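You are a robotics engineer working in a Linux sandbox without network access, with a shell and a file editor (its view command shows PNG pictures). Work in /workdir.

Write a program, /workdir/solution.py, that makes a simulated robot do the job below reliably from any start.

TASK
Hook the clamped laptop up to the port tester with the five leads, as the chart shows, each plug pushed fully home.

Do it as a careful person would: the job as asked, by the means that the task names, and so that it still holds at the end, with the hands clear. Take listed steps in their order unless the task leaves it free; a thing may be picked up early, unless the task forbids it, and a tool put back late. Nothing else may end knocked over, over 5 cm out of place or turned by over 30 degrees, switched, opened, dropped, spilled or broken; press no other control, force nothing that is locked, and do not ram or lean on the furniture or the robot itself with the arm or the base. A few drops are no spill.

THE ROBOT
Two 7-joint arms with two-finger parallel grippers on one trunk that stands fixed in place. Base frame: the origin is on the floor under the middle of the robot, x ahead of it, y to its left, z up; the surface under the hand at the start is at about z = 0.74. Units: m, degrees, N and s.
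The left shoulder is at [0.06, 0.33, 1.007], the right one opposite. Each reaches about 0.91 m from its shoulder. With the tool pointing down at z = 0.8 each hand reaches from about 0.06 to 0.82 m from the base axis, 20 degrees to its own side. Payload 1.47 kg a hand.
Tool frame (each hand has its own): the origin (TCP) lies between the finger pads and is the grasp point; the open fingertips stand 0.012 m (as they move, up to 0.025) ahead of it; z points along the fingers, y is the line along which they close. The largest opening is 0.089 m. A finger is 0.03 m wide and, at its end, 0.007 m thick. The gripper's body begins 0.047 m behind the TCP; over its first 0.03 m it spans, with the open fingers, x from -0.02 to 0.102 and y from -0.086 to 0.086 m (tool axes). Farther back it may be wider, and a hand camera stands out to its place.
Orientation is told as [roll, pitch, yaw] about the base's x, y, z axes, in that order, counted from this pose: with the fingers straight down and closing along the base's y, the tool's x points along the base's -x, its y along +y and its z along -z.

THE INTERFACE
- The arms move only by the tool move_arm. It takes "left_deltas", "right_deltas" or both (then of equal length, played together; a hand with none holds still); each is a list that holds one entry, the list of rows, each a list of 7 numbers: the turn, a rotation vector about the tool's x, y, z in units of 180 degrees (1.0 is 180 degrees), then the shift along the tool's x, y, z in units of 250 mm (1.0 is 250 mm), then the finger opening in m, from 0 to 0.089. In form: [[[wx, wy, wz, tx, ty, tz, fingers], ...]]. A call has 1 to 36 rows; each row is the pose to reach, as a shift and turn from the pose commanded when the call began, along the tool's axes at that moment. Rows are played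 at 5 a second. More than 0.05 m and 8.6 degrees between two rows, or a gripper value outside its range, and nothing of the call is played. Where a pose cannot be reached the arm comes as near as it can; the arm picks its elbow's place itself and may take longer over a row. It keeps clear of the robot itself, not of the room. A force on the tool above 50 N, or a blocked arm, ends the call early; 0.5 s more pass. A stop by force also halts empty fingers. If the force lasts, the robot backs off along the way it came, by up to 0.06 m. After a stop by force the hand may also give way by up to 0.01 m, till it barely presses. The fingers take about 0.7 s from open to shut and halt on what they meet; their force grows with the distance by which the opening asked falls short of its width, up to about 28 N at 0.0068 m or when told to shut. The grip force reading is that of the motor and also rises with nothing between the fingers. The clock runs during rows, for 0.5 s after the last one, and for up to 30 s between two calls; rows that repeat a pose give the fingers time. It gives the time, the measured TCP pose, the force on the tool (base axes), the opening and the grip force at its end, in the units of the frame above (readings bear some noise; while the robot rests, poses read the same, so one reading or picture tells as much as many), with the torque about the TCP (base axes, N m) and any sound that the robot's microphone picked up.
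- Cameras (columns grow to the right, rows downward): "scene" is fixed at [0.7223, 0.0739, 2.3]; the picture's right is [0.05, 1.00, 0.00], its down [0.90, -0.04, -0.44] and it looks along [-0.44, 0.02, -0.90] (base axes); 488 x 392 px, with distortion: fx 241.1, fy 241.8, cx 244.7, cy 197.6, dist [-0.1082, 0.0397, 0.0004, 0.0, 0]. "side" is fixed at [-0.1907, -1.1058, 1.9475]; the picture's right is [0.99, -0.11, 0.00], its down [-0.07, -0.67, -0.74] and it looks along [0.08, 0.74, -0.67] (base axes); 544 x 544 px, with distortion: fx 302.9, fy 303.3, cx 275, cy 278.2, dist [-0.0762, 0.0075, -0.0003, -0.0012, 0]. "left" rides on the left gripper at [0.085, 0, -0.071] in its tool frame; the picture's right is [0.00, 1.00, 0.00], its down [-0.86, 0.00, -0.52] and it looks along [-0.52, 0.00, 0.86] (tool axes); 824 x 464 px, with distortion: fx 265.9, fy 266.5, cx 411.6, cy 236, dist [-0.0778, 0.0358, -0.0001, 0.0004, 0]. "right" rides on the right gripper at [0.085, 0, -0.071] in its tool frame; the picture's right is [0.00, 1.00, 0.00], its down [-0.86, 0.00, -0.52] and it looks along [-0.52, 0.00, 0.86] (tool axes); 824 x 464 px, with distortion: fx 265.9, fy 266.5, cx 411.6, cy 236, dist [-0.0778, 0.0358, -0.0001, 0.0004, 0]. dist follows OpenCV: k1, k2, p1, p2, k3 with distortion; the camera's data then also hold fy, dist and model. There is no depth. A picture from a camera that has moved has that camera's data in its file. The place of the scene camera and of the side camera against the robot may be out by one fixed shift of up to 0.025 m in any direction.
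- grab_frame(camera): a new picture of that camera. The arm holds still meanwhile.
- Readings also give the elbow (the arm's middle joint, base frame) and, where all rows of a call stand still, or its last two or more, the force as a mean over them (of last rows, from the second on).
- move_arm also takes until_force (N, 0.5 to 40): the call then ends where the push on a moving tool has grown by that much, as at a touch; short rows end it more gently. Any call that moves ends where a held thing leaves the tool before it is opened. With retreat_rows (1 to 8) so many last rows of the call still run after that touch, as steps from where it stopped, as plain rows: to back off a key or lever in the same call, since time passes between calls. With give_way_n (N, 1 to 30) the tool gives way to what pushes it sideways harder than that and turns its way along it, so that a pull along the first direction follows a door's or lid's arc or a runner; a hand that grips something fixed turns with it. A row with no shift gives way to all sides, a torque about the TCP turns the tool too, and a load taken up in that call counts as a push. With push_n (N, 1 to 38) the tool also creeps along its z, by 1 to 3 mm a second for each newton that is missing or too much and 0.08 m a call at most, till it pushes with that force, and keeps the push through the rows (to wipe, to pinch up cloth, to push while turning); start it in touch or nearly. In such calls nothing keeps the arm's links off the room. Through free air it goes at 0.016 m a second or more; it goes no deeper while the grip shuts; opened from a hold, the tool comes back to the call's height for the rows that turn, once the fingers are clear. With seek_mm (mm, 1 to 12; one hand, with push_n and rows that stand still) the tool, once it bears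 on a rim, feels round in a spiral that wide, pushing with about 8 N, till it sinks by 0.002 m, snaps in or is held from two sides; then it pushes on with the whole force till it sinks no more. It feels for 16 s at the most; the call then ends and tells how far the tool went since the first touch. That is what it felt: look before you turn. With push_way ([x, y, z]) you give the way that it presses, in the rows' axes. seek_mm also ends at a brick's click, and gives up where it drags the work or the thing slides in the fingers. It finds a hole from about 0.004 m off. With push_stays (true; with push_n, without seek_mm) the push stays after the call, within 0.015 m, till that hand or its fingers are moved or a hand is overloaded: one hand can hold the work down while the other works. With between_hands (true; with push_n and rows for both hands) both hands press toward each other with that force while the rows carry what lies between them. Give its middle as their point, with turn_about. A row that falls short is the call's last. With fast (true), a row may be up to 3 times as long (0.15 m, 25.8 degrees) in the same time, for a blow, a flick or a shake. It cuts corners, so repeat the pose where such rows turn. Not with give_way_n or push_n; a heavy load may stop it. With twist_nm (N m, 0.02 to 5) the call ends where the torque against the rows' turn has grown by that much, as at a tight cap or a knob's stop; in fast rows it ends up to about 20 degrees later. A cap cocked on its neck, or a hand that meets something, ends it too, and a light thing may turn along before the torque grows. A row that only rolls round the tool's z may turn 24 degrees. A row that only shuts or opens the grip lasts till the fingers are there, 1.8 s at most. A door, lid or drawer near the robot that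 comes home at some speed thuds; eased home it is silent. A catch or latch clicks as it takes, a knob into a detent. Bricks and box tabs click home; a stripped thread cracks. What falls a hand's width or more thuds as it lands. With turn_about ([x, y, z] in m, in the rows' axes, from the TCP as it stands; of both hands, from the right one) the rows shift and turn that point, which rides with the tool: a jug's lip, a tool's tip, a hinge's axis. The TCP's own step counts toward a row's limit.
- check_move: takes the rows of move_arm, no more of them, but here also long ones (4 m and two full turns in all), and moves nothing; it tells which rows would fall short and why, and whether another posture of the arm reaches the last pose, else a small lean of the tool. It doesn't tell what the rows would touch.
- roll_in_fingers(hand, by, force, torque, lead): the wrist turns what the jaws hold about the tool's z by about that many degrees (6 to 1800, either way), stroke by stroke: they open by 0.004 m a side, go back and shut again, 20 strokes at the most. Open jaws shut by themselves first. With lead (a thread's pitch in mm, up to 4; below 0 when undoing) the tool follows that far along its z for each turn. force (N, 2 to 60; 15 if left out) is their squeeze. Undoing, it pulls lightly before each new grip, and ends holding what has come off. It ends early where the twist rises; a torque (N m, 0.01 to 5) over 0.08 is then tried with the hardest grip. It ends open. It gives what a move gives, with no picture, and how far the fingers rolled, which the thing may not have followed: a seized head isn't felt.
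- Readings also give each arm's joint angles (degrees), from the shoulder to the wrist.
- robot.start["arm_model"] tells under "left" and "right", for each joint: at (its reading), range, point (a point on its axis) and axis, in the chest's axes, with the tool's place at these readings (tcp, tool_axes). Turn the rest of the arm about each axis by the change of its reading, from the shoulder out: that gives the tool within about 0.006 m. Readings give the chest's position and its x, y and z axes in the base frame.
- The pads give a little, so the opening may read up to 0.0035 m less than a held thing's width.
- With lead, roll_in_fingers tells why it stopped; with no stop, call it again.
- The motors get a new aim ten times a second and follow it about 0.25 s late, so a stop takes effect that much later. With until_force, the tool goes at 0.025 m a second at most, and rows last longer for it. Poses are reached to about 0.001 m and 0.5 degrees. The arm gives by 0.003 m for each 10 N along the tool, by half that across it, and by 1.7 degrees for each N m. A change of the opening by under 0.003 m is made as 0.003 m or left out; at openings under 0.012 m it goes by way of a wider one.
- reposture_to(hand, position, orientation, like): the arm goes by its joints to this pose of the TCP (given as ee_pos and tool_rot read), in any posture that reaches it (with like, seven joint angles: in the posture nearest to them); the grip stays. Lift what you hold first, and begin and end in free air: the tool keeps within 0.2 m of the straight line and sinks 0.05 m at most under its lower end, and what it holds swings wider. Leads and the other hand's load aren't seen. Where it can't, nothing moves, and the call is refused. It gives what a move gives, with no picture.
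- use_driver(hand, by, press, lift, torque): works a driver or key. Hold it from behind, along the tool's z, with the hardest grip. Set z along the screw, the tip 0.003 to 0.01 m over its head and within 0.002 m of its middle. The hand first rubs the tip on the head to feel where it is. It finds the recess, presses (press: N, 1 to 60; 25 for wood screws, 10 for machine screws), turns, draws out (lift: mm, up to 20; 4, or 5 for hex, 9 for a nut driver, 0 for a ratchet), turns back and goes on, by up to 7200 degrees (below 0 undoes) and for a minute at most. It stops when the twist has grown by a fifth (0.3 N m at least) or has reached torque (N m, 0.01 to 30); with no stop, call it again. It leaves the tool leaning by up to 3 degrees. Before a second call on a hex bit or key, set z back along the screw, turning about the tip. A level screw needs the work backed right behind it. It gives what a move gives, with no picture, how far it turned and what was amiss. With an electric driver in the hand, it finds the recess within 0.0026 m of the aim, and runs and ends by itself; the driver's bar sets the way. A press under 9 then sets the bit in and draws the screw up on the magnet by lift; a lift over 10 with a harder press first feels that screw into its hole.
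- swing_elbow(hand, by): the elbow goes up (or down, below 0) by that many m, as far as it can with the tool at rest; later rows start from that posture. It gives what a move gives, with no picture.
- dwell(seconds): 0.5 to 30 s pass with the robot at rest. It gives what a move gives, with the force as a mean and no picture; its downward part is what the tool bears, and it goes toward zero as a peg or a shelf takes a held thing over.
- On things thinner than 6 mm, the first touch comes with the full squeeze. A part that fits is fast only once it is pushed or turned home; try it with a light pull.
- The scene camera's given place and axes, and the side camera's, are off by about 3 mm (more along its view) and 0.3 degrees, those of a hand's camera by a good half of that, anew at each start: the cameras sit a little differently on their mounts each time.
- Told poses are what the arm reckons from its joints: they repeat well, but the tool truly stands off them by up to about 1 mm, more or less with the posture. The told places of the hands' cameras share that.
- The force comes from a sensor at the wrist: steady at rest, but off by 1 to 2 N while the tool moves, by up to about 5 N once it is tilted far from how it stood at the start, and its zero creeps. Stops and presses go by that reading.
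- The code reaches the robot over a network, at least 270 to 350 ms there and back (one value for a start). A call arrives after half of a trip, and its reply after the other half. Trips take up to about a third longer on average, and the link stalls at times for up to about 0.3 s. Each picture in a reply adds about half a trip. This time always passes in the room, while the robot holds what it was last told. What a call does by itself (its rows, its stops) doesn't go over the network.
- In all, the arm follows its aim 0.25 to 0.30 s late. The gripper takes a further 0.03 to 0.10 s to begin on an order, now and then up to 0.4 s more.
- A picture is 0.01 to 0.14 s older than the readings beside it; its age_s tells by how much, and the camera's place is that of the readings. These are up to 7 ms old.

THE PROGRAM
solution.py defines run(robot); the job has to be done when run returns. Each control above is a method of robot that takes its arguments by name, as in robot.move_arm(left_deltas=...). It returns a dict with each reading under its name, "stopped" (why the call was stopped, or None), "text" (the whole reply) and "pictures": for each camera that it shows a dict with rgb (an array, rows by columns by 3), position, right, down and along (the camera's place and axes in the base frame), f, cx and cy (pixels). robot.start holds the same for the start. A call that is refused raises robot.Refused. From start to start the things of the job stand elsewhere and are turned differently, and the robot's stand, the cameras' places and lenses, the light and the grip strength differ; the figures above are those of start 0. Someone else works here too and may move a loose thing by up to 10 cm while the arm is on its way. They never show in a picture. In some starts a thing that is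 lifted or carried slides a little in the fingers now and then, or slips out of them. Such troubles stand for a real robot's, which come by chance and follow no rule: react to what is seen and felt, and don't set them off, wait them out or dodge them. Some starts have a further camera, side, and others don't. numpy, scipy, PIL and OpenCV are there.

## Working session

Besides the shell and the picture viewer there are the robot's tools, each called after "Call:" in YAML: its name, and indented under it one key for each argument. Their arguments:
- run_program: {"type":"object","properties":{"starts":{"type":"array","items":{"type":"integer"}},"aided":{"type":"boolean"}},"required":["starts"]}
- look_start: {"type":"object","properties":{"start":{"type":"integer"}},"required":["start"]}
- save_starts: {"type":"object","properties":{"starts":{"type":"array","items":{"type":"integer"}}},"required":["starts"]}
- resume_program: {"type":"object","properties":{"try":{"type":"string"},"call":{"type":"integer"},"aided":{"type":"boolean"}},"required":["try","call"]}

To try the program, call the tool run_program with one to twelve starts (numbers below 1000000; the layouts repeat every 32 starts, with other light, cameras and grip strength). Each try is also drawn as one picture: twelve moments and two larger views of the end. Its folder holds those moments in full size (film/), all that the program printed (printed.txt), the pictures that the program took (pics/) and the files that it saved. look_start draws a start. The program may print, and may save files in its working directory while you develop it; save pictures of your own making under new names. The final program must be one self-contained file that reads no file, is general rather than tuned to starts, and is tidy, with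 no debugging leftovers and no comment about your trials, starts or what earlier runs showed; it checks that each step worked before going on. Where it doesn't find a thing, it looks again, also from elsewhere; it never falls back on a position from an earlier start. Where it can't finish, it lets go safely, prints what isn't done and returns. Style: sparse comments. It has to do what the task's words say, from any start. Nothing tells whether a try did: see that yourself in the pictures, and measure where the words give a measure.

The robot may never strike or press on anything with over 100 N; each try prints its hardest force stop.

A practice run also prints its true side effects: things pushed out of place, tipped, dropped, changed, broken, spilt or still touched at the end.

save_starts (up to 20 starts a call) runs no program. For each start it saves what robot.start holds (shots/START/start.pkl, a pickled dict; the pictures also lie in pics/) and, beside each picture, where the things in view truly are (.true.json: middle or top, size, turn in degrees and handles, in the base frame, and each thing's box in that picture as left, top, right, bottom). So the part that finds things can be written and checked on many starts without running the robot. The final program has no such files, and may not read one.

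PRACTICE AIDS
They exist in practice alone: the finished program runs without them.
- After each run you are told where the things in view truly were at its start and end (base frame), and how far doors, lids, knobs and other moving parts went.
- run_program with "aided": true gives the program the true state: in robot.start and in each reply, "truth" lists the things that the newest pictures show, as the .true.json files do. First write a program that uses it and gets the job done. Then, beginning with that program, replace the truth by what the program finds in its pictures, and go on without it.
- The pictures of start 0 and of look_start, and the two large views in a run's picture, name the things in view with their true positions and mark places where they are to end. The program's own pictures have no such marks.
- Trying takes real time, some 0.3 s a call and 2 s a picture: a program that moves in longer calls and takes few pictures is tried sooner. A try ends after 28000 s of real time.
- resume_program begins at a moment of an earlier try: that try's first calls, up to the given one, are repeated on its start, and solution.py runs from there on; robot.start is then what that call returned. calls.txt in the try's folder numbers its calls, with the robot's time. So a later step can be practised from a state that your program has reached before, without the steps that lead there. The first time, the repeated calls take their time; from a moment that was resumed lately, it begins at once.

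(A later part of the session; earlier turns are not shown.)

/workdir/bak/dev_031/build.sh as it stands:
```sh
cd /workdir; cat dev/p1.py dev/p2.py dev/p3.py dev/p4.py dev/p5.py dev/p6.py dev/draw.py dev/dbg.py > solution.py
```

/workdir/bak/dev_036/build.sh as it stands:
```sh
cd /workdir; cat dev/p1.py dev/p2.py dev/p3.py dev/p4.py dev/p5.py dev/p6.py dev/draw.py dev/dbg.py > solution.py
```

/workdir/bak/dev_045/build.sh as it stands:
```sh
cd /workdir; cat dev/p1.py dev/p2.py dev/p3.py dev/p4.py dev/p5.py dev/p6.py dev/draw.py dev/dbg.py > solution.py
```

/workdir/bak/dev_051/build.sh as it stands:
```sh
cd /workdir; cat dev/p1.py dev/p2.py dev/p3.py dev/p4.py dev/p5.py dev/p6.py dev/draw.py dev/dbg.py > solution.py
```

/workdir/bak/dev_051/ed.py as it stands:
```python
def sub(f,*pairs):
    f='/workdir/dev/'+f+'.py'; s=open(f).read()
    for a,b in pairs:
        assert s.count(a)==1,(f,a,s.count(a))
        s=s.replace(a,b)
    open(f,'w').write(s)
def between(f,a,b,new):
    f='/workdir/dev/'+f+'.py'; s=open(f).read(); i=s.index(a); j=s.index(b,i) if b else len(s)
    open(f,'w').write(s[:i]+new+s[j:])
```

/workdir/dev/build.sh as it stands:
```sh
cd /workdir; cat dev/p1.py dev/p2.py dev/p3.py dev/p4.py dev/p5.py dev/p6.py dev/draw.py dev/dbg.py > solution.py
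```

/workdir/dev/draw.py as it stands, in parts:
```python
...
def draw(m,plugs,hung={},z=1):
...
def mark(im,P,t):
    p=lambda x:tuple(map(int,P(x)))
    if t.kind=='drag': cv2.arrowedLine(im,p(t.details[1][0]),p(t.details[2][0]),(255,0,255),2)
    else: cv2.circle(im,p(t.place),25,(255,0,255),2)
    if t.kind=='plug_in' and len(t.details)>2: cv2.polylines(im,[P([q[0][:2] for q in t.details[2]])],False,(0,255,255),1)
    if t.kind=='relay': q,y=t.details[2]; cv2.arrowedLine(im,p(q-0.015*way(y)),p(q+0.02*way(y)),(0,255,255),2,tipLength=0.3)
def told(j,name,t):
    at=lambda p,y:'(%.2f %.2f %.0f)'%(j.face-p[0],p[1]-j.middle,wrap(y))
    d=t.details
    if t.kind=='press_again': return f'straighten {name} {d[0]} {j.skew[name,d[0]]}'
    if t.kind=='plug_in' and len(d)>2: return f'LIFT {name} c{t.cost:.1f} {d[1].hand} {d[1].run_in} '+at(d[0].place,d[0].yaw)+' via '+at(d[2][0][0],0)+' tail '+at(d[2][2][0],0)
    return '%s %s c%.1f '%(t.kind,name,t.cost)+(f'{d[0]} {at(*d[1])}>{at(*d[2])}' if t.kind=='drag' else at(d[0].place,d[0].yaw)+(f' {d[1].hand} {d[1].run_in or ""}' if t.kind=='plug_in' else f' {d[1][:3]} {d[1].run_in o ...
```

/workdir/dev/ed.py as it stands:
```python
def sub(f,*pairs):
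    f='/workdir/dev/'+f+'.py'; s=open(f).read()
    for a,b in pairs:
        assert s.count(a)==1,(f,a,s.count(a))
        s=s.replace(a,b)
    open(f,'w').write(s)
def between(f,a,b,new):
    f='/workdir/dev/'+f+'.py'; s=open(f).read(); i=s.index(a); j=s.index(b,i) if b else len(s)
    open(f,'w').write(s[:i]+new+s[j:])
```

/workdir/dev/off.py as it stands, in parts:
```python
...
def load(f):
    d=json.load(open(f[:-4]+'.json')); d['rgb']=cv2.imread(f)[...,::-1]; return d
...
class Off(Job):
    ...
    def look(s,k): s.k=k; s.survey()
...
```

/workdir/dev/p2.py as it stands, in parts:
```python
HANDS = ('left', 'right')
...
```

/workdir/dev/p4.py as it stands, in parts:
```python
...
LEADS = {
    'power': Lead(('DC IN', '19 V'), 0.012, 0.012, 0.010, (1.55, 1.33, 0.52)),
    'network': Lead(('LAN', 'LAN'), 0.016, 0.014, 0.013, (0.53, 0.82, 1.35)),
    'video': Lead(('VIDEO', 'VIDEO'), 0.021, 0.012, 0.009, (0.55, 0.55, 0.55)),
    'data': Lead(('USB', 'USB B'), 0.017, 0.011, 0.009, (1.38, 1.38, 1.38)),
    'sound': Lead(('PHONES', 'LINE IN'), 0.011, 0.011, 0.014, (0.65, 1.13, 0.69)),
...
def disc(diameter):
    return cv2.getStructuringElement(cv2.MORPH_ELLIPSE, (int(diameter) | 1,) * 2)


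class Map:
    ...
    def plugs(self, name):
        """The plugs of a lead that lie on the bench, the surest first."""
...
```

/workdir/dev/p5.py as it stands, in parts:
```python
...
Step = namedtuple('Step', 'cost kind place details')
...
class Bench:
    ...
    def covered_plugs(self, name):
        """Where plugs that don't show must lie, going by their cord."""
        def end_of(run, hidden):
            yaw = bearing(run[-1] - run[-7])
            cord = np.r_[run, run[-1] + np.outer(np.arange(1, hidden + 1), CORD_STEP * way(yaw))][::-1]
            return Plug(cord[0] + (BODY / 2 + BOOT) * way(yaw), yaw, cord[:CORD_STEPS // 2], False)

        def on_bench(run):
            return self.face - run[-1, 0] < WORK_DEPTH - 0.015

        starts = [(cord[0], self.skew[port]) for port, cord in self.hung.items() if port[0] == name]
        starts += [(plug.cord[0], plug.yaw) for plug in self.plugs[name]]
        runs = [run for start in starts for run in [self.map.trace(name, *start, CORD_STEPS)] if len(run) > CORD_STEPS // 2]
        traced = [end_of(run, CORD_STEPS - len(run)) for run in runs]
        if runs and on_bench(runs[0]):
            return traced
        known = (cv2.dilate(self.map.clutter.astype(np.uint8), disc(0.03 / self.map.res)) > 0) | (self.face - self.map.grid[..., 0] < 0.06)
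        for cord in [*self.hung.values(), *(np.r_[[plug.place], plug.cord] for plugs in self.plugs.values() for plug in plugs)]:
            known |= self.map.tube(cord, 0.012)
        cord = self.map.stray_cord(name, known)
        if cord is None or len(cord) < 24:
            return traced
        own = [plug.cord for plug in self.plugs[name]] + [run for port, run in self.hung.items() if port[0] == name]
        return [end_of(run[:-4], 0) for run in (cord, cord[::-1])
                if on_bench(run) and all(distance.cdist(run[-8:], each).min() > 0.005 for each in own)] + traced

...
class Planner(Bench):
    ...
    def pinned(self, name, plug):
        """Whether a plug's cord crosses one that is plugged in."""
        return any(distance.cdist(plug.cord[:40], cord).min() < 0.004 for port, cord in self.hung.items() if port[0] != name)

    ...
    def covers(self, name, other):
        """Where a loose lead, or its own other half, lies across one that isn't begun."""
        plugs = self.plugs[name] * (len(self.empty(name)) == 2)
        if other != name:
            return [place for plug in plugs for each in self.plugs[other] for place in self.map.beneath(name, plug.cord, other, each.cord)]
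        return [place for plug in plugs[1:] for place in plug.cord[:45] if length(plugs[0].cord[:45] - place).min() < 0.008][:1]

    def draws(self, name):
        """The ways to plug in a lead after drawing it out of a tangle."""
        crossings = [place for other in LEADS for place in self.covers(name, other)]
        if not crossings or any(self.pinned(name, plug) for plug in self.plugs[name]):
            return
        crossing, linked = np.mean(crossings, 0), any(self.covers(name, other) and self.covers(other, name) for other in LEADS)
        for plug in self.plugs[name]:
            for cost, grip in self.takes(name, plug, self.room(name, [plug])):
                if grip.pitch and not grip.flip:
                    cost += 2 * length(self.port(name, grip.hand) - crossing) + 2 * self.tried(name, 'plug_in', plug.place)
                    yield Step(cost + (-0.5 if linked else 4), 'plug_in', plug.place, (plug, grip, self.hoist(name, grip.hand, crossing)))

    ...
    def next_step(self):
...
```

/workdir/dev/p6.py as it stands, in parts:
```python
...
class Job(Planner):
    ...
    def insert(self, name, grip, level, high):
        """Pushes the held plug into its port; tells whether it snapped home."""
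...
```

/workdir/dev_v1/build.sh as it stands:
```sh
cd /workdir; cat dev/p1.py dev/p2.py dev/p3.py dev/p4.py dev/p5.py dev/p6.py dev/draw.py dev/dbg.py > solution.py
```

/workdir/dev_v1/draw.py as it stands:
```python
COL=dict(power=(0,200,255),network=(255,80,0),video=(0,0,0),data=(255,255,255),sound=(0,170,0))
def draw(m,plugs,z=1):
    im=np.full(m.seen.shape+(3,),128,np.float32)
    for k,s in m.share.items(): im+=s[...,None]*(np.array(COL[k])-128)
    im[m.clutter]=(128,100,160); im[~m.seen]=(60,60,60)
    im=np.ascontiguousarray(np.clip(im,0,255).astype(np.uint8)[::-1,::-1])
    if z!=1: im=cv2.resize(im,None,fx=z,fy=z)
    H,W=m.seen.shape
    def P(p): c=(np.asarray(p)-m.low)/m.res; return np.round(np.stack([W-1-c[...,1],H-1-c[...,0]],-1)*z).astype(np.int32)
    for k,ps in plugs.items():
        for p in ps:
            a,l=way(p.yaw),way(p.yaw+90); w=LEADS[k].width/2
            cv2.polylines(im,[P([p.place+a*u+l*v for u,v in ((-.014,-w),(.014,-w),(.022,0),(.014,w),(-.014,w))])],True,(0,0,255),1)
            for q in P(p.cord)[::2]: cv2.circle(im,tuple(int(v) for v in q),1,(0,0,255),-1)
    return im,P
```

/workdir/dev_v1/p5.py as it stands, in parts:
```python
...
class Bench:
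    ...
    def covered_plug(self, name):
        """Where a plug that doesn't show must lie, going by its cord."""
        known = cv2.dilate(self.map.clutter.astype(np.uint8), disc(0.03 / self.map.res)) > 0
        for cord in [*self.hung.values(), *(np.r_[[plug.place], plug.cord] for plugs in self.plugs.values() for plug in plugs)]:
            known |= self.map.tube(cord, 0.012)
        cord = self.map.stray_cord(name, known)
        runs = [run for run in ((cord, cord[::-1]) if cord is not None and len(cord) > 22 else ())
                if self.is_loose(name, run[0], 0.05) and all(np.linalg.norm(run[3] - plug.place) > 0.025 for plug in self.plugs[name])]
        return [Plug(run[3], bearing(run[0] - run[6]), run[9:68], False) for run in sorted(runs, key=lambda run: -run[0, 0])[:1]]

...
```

View /workdir/v/a.png

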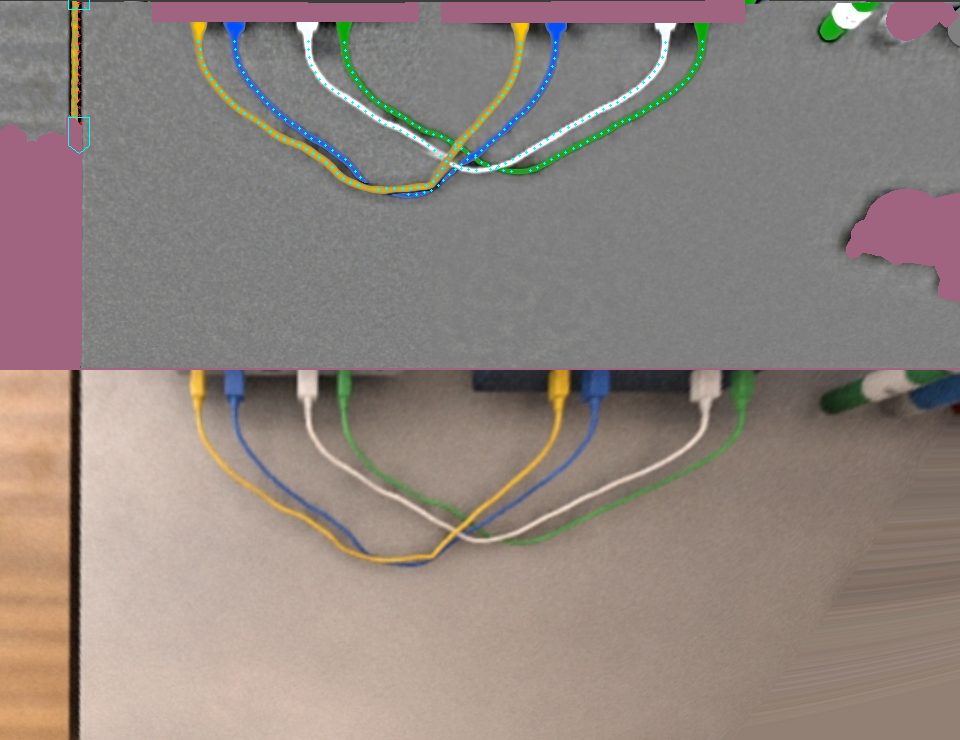

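```bash
cd /workdir; python - <<'E'
import sys; sys.path.insert(0,'dev')
from ed import *
sub('p5',('''        """The ways to plug in a lead after drawing it out of a tangle."""
        crossings = [place for other in LEADS for place in self.covers(name, other)]
        if not crossings or any(self.pinned(name, plug) for plug in self.plugs[name]):
            return
        crossing, linked = np.mean(crossings, 0), any(self.covers(name, other) and self.covers(other, name) for other in LEADS)
''','''        """The ways to plug in a lead after drawing it out of a loop; a lead that only lies on top is moved first instead."""
        linked = any(self.covers(name, other) and self.covers(other, name) for other in LEADS)
        if not linked or any(self.pinned(name, plug) for plug in self.plugs[name]):
            return
        crossing = np.mean([place for other in LEADS for place in self.covers(name, other)], 0)
'''),
("yield Step(cost + (-0.5 if linked else 4), 'plug_in'","yield Step(cost - 0.5, 'plug_in'"),
("""        known = (cv2.dilate(self.map.clutter.astype(np.uint8), disc(0.03 / self.map.res)) > 0) | (self.face - self.map.grid[..., 0] < 0.06)
""","""        known = cv2.dilate(self.map.clutter.astype(np.uint8), disc(0.03 / self.map.res)) > 0
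        # The devices' shadows and the bench's left rim look like cords.
        known |= np.any(self.map.grid > [self.face - 0.06, self.middle + 0.32], -1)
"""))
E
cat > dev/x34.py <<'E'
import sys; sys.path.insert(0,'/workdir/dev')
exec(open('/workdir/dev/off.py').read()); exec(open('/workdir/dev/draw.py').read())
import pickle
ims=[]
def show(j,tag):
    n,t=j.next_step(); print(tag,told(j,n,t) if t else None,{n:len(p) for n,p in j.plugs.items()},flush=True)
    im,P=draw(j.map,j.plugs,j.hung)
    if t: mark(im,P,t)
    ims.append(im[:,:860])
j=Off('062_start833129')
j.filled={(n,h) for n in ('data','network','sound') for h in HANDS}; j.history=[('power',Step(0,'drag',np.zeros(2),()))]
j.look(11); show(j,'11')
j.filled|={('power',h) for h in HANDS}
j.look(13); show(j,'13')
for r,k in (('051_start16',14),('051_start21',3)):
    j=Off(r); s=pickle.load(open(f'/workdir/runs/{r}/s{k:02d}.pkl','rb'))
    j.filled=set(s['filled']); j.history=[(n,Step(0,kk,p,())) for n,kk,p in s.get('history',[])]
    j.look(k); show(j,r)
cv2.imwrite('/workdir/v/a.png',np.vstack([np.hstack(ims[:2]),np.hstack(ims[2:])]))
E
python dev/x34.py
```

```text
11 drag video c2.8 right (0.26 -0.04 -63)>(0.28 0.20 -70) {'power': 2, 'network': 0, 'video': 2, 'data': 0, 'sound': 0}
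13 None {'power': 0, 'network': 0, 'video': 0, 'data': 0, 'sound': 0}
051_start16 drag data c1.5 left (0.10 0.27 3)>(0.22 0.21 22) {'power': 0, 'network': 2, 'video': 0, 'data': 2, 'sound': 0}
051_start21 LIFT sound c0.0 right 0.0 (0.12 -0.09 17) via (0.21 -0.21 0) tail (0.28 -0.00 0) {'power': 0, 'network': 2, 'video': 2, 'data': 2, 'sound': 2}
```

View /workdir/v/a.png

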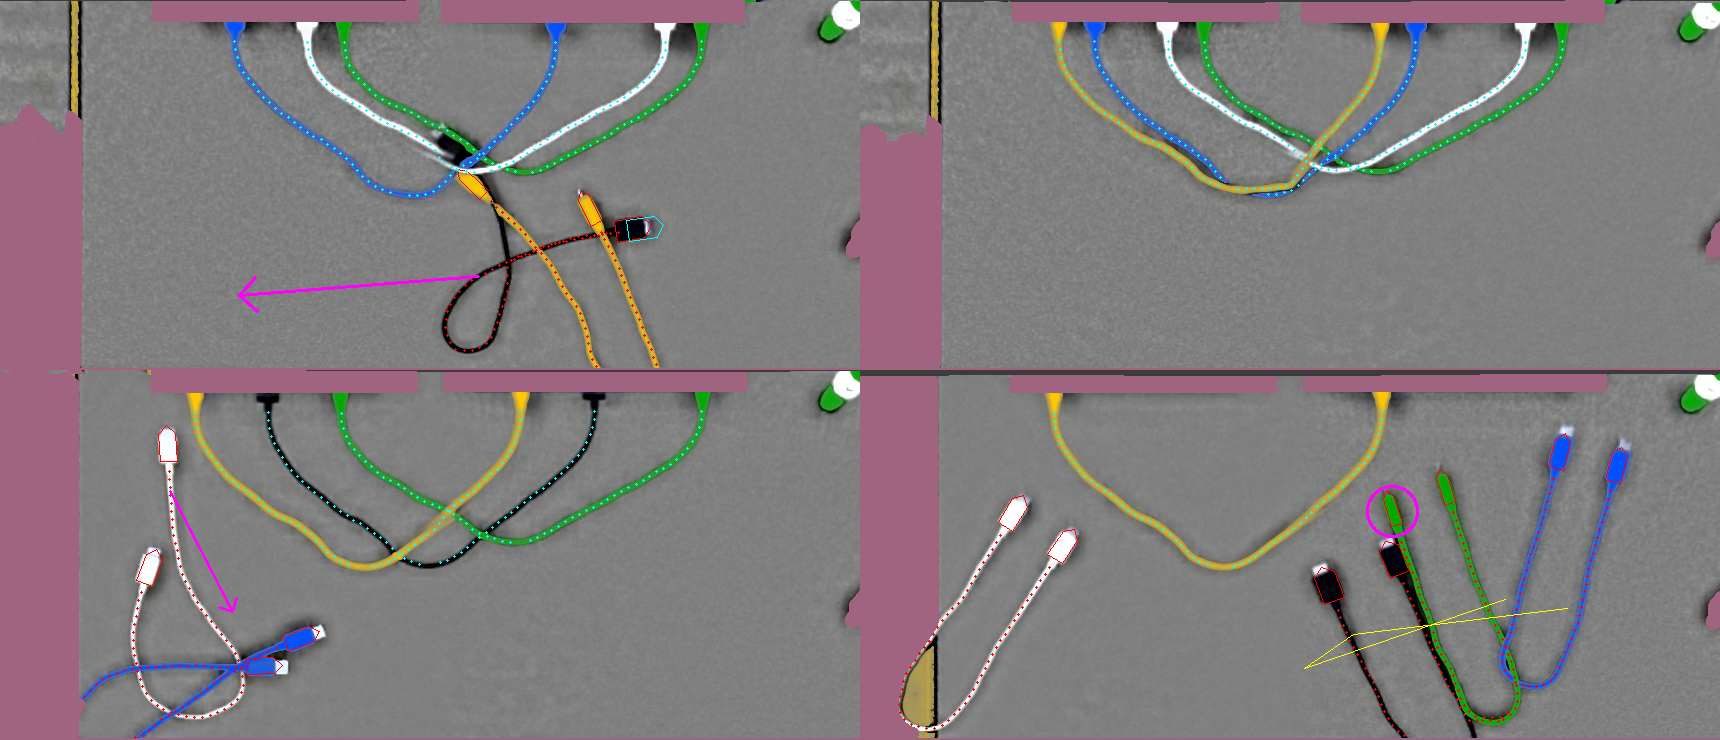

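```bash
cd /workdir; mkdir -p bak/dev_063; cp dev/p?.py bak/dev_063/; sh dev/build.sh; python -c "import solution"; rm -f log.txt; python -c "print([(s,s%32) for s in (1033,2057,3081,1045,1040,1044)])"
```

```text
[(1033, 9), (2057, 9), (3081, 9), (1045, 21), (1040, 16), (1044, 20)]
```

Call:
run_program:
  starts: [1033,2057,3081,1045,1040,1044]

```text
start 1033: the program ran to its end; ended at 899 s after 380 calls; force stops 0; side effects: none; picture: runs/063_start1033/film.png
truly, at the start (base frame, m): power lead middle [0.473, 0.009, 0.744]; power plug middle [0.563, 0.112, 0.746], turned -52.0 degrees; power plug middle [0.598, 0.067, 0.746], turned -54.0 degrees; network lead middle [0.433, -0.314, 0.743]; network plug middle [0.552, -0.241, 0.747], turned -70.0 degrees; network plug middle [0.571, -0.295, 0.747], turned -70.0 degrees; video lead middle [0.405, 0.015, 0.745]; video plug middle [0.532, 0.059, 0.746], turned -81.0 degrees; video plug middle [0.544, 0.004, 0.746], turned -89.0 degrees; data lead middle [0.341, 0.22, 0.743]; data plug middle [0.47, 0.268, 0.745], turned -82.0 degrees; data plug middle [0.478, 0.211, 0.745], turned -82.0 degrees; sound lead middle [0.435, -0.039, 0.744]; sound plug middle [0.573, -0.041, 0.746], turned -106.0 degrees; sound plug middle [0.563, -0.098, 0.745], turned -101.0 degrees; swab tube middle [0.625, -0.387, 0.784], turned -90.0 degrees
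truly, at the end (base frame, m): power lead middle [0.519, 0.076, 0.762]; power plug middle [0.62, 0.243, 0.781], turned -90.0 degrees; power plug middle [0.621, -0.084, 0.782], turned -90.0 degrees; network lead middle [0.519, 0.044, 0.76]; network plug middle [0.622, 0.209, 0.782], turned -90.0 degrees; network plug middle [0.623, -0.116, 0.782], turned -90.0 degrees; video lead middle [0.517, 0.015, 0.762]; video plug middle [0.62, -0.149, 0.781], turned 90.0 degrees; video plug middle [0.62, 0.176, 0.782], turned 90.0 degrees; data lead middle [0.531, -0.036, 0.762]; data plug middle [0.62, 0.144, 0.782], turned -90.0 degrees; data plug middle [0.621, -0.216, 0.782], turned -90.0 degrees; sound lead middle [0.531, -0.069, 0.76]; sound plug middle [0.623, 0.111, 0.782], turned -89.0 degrees; sound plug middle [0.623, -0.249, 0.782], turned -90.0 degrees; swab tube middle [0.625, -0.387, 0.784], turned -90.0 degrees
10 filled  Ls Is rd Id Id dn dn rn In In dp dv dv6 Lv Iv Lp IpPPPPPPPPPP []

start 2057: the program ran to its end; ended at 884 s after 378 calls; force stops 0; side effects: none; picture: runs/063_start2057/film.png
truly, at the start (base frame, m): power lead middle [0.473, 0.008, 0.744]; power plug middle [0.563, 0.112, 0.746], turned -52.0 degrees; power plug middle [0.598, 0.066, 0.746], turned -54.0 degrees; network lead middle [0.433, -0.314, 0.743]; network plug middle [0.551, -0.241, 0.747], turned -70.0 degrees; network plug middle [0.571, -0.296, 0.747], turned -70.0 degrees; video lead middle [0.405, 0.015, 0.745]; video plug middle [0.532, 0.058, 0.746], turned -81.0 degrees; video plug middle [0.544, 0.003, 0.746], turned -89.0 degrees; data lead middle [0.341, 0.22, 0.743]; data plug middle [0.47, 0.268, 0.745], turned -82.0 degrees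; data plug middle [0.478, 0.211, 0.745], turned -82.0 degrees; sound lead middle [0.435, -0.039, 0.744]; sound plug middle [0.573, -0.041, 0.746], turned -106.0 degrees; sound plug middle [0.563, -0.099, 0.745], turned -101.0 degrees
truly, at the end (base frame, m): power lead middle [0.523, 0.079, 0.767]; power plug middle [0.621, -0.084, 0.782], turned 131.0 degrees; power plug middle [0.621, 0.242, 0.782], turned -90.0 degrees; network lead middle [0.52, 0.045, 0.759]; network plug middle [0.622, 0.209, 0.782], turned -90.0 degrees; network plug middle [0.622, -0.117, 0.782], turned -90.0 degrees; video lead middle [0.555, 0.01, 0.77]; video plug middle [0.62, 0.176, 0.782], turned 91.0 degrees; video plug middle [0.62, -0.15, 0.782], turned 90.0 degrees; data lead middle [0.532, -0.036, 0.761]; data plug middle [0.62, 0.143, 0.782], turned -90.0 degrees; data plug middle [0.62, -0.216, 0.782], turned -90.0 degrees; sound lead middle [0.531, -0.069, 0.759]; sound plug middle [0.623, 0.11, 0.782], turned -90.0 degrees; sound plug middle [0.623, -0.249, 0.782], turned -91.0 degrees; swab tube middle [0.625, -0.387, 0.784], turned -90.0 degrees
10 filled  Ls Is rd Id Id dn dn rn In In dp dv dv Lv4~ Iv Lp IpPPPPPPPPPP []

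start 3081: the program ran to its end; ended at 1091 s after 481 calls; force stops 0; side effects: none; picture: runs/063_start3081/film.png
truly, at the start (base frame, m): power lead middle [0.473, 0.009, 0.744]; power plug middle [0.563, 0.112, 0.746], turned -52.0 degrees; power plug middle [0.598, 0.067, 0.746], turned -54.0 degrees; network lead middle [0.433, -0.314, 0.743]; network plug middle [0.552, -0.241, 0.747], turned -70.0 degrees; network plug middle [0.571, -0.295, 0.747], turned -70.0 degrees; video lead middle [0.405, 0.015, 0.745]; video plug middle [0.532, 0.059, 0.746], turned -81.0 degrees; video plug middle [0.544, 0.004, 0.746], turned -89.0 degrees; data lead middle [0.341, 0.22, 0.743]; data plug middle [0.47, 0.268, 0.745], turned -82.0 degrees; data plug middle [0.478, 0.211, 0.745], turned -82.0 degrees; sound lead middle [0.435, -0.039, 0.744]; sound plug middle [0.573, -0.041, 0.746], turned -106.0 degrees; sound plug middle [0.563, -0.098, 0.745], turned -101.0 degrees; swab tube middle [0.625, -0.387, 0.784], turned -90.0 degrees
truly, at the end (base frame, m): power lead middle [0.519, 0.076, 0.759]; power plug middle [0.62, 0.243, 0.781], turned -90.0 degrees; power plug middle [0.621, -0.084, 0.782], turned -90.0 degrees; network lead middle [0.518, 0.044, 0.762]; network plug middle [0.622, 0.21, 0.782], turned -90.0 degrees; network plug middle [0.623, -0.116, 0.782], turned -90.0 degrees; video lead middle [0.521, 0.018, 0.765]; video plug middle [0.62, -0.149, 0.782], turned 90.0 degrees; video plug middle [0.62, 0.176, 0.782], turned 91.0 degrees; data lead middle [0.532, -0.042, 0.759]; data plug middle [0.62, 0.144, 0.782], turned -90.0 degrees; data plug middle [0.621, -0.216, 0.781], turned -90.0 degrees; sound lead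 middle [0.531, -0.067, 0.76]; sound plug middle [0.623, 0.111, 0.782], turned -90.0 degrees; sound plug middle [0.623, -0.249, 0.782], turned -90.0 degrees; swab tube middle [0.625, -0.387, 0.784], turned -90.0 degrees
10 filled  Ls Is dn rd Id Id dp dv4^ dv6 dv5 Lv! Lv! Ip? dp? Ip Lv! dv6 Lv4~!!^ Lv4~! dv Iv Iv dn dn rn^ In InPPPPPPPPPP []

start 1045: the program ran to its end; ended at 778 s after 343 calls; force stops 0; side effects: none; picture: runs/063_start1045/film.png
truly, at the start (base frame, m): power lead middle [0.355, 0.136, 0.743]; power plug middle [0.488, 0.174, 0.746], turned -86.0 degrees; power plug middle [0.491, 0.116, 0.746], turned -86.0 degrees; network lead middle [0.434, -0.196, 0.744]; network plug middle [0.572, -0.204, 0.747], turned -105.0 degrees; network plug middle [0.558, -0.26, 0.747], turned -106.0 degrees; video lead middle [0.475, -0.011, 0.743]; video plug middle [0.572, 0.089, 0.746], turned -55.0 degrees; video plug middle [0.601, 0.039, 0.746], turned -56.0 degrees; data lead middle [0.384, 0.39, 0.743]; data plug middle [0.511, 0.34, 0.745], turned -124.0 degrees; data plug middle [0.479, 0.291, 0.745], turned -124.0 degrees; sound lead middle [0.399, -0.107, 0.745]; sound plug middle [0.517, -0.035, 0.745], turned -71.0 degrees; sound plug middle [0.538, -0.088, 0.745], turned -72.0 degrees; swab tube middle [0.625, -0.337, 0.784], turned -90.0 degrees
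truly, at the end (base frame, m): power lead middle [0.52, 0.129, 0.757]; power plug middle [0.62, 0.293, 0.782], turned -90.0 degrees; power plug middle [0.621, -0.034, 0.782], turned -90.0 degrees; network lead middle [0.53, 0.097, 0.772]; network plug middle [0.622, 0.26, 0.782], turned 90.0 degrees; network plug middle [0.622, -0.067, 0.782], turned 90.0 degrees; video lead middle [0.528, 0.068, 0.767]; video plug middle [0.62, -0.1, 0.782], turned -89.0 degrees; video plug middle [0.62, 0.227, 0.781], turned 90.0 degrees; data lead middle [0.531, 0.014, 0.761]; data plug middle [0.62, 0.194, 0.781], turned -90.0 degrees; data plug middle [0.62, -0.165, 0.781], turned -90.0 degrees; sound lead middle [0.53, -0.02, 0.76]; sound plug middle [0.623, 0.161, 0.782], turned -90.0 degrees; sound plug middle [0.623, -0.199, 0.782], turned -91.0 degrees; swab tube middle [0.625, -0.337, 0.784], turned -90.0 degrees
10 filled  Ip Ip Ls Is dv Lv Iv Ln dn In dd rd Id IdPPPPPPPPPP []

start 1040: the program ran to its end; ended at 889 s after 412 calls; force stops 0; side effects: none; picture: runs/063_start1040/film.png
truly, at the start (base frame, m): power lead middle [0.413, 0.166, 0.743]; power plug middle [0.551, 0.167, 0.746], turned -102.0 degrees; power plug middle [0.539, 0.11, 0.746], turned -102.0 degrees; network lead middle [0.4, -0.225, 0.744]; network plug middle [0.536, -0.198, 0.747], turned -88.0 degrees; network plug middle [0.536, -0.256, 0.747], turned -91.0 degrees; video lead middle [0.386, 0.0, 0.743]; video plug middle [0.512, 0.055, 0.746], turned -79.0 degrees; video plug middle [0.523, -0.002, 0.746], turned -79.0 degrees; data lead middle [0.472, 0.299, 0.743]; data plug middle [0.605, 0.331, 0.745], turned -89.0 degrees; data plug middle [0.607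, 0.273, 0.745], turned -89.0 degrees; sound lead middle [0.385, -0.15, 0.744]; sound plug middle [0.507, -0.069, 0.745], turned -63.0 degrees; sound plug middle [0.514, -0.124, 0.745], turned -68.0 degrees; swab tube middle [0.625, -0.387, 0.784], turned -90.0 degrees
truly, at the end (base frame, m): power lead middle [0.519, 0.08, 0.761]; power plug middle [0.621, 0.243, 0.782], turned -90.0 degrees; power plug middle [0.621, -0.084, 0.782], turned -90.0 degrees; network lead middle [0.518, 0.048, 0.763]; network plug middle [0.623, -0.117, 0.782], turned 90.0 degrees; network plug middle [0.622, 0.21, 0.782], turned 90.0 degrees; video lead middle [0.52, 0.013, 0.758]; video plug middle [0.62, 0.176, 0.782], turned -89.0 degrees; video plug middle [0.62, -0.15, 0.782], turned -90.0 degrees; data lead middle [0.53, -0.038, 0.765]; data plug middle [0.62, 0.144, 0.782], turned -90.0 degrees; data plug middle [0.621, -0.215, 0.782], turned -90.0 degrees; sound lead middle [0.53, -0.07, 0.76]; sound plug middle [0.623, 0.111, 0.782], turned -89.0 degrees; sound plug middle [0.623, -0.248, 0.782], turned -91.0 degrees; swab tube middle [0.625, -0.387, 0.784], turned -90.0 degrees
10 filled  Iv Iv Ls Is dp dp Ip Ip dn dn dn dn dn Ln4~ dn In dd dd rd Id IdPPPPPPPPPP []

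start 1044: the program ran to its end; ended at 898 s after 422 calls; force stops 0; side effects: none; picture: runs/063_start1044/film.png
truly, at the start (base frame, m): power lead middle [0.451, 0.193, 0.747]; power plug middle [0.583, 0.161, 0.746], turned -116.0 degrees; power plug middle [0.558, 0.109, 0.746], turned -116.0 degrees; network lead middle [0.401, -0.191, 0.743]; network plug middle [0.535, -0.231, 0.747], turned -119.0 degrees; network plug middle [0.506, -0.282, 0.747], turned -119.0 degrees; video lead middle [0.332, -0.11, 0.743]; video plug middle [0.464, -0.071, 0.746], turned -84.0 degrees; video plug middle [0.469, -0.129, 0.746], turned -89.0 degrees; data lead middle [0.375, 0.171, 0.743]; data plug middle [0.474, 0.266, 0.745], turned -59.0 degrees; data plug middle [0.505, 0.216, 0.745], turned -59.0 degrees; sound lead middle [0.454, -0.158, 0.745]; sound plug middle [0.586, -0.116, 0.745], turned -84.0 degrees; sound plug middle [0.591, -0.174, 0.745], turned -84.0 degrees
truly, at the end (base frame, m): power lead middle [0.517, 0.081, 0.761]; power plug middle [0.62, 0.243, 0.781], turned -90.0 degrees; power plug middle [0.621, -0.084, 0.782], turned -90.0 degrees; network lead middle [0.518, 0.046, 0.763]; network plug middle [0.622, 0.209, 0.782], turned -90.0 degrees; network plug middle [0.623, -0.117, 0.782], turned -90.0 degrees; video lead middle [0.525, 0.021, 0.769]; video plug middle [0.62, -0.15, 0.782], turned -89.0 degrees; video plug middle [0.62, 0.177, 0.782], turned 90.0 degrees; data lead middle [0.531, -0.036, 0.763]; data plug middle [0.62, 0.143, 0.782], turned -90.0 degrees; data plug middle [0.621, -0.216, 0.782], turned -90.0 degrees; sound lead middle [0.528, -0.069, 0.76]; sound plug middle [0.623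, 0.111, 0.782], turned -90.0 degrees; sound plug middle [0.623, -0.249, 0.782], turned -90.0 degrees; swab tube middle [0.625, -0.387, 0.784], turned -90.0 degrees
10 filled  Lv Iv ds ds Is Is dp rp dp dp dp Ip Ip rd Id Id dn rn^ dn In dn InPPPPPPPPPP []
```

```bash
cd /workdir; cat dev/p?.py > solution.py; python -c "import solution; print('ok')"; grep -c "log(\|pickle" solution.py; cp solution.py bak/final_064.py
python -c "import random; r=random.SystemRandom(); s=[r.randrange(4000,1000000) for _ in range(12)]; print(s)"
```

```text
ok
7
[134630, 416828, 644236, 577131, 510178, 737604, 14188, 115981, 534713, 683543, 417334, 178138]
```

```bash
cd /workdir; grep -n "log(\|pickle" solution.py
```

```text
305:        self.logs = np.log(np.where((self.seen & ~self.clutter)[..., None], ratio / total[..., None], 1))
311:            tint = np.log(lead.tint)
323:        light = np.log(smooth).mean(2)
324:        colour = np.log(smooth) - light[..., None]
454:        return list(places[length(seen - np.log(LEADS[other].tint)) < length(seen - np.log(LEADS[name].tint))])
459:    tint = np.log(lead.tint)
461:    tone = np.log(view.rgb + 5) @ (hue / (hue @ hue)).astype(np.float32)
```

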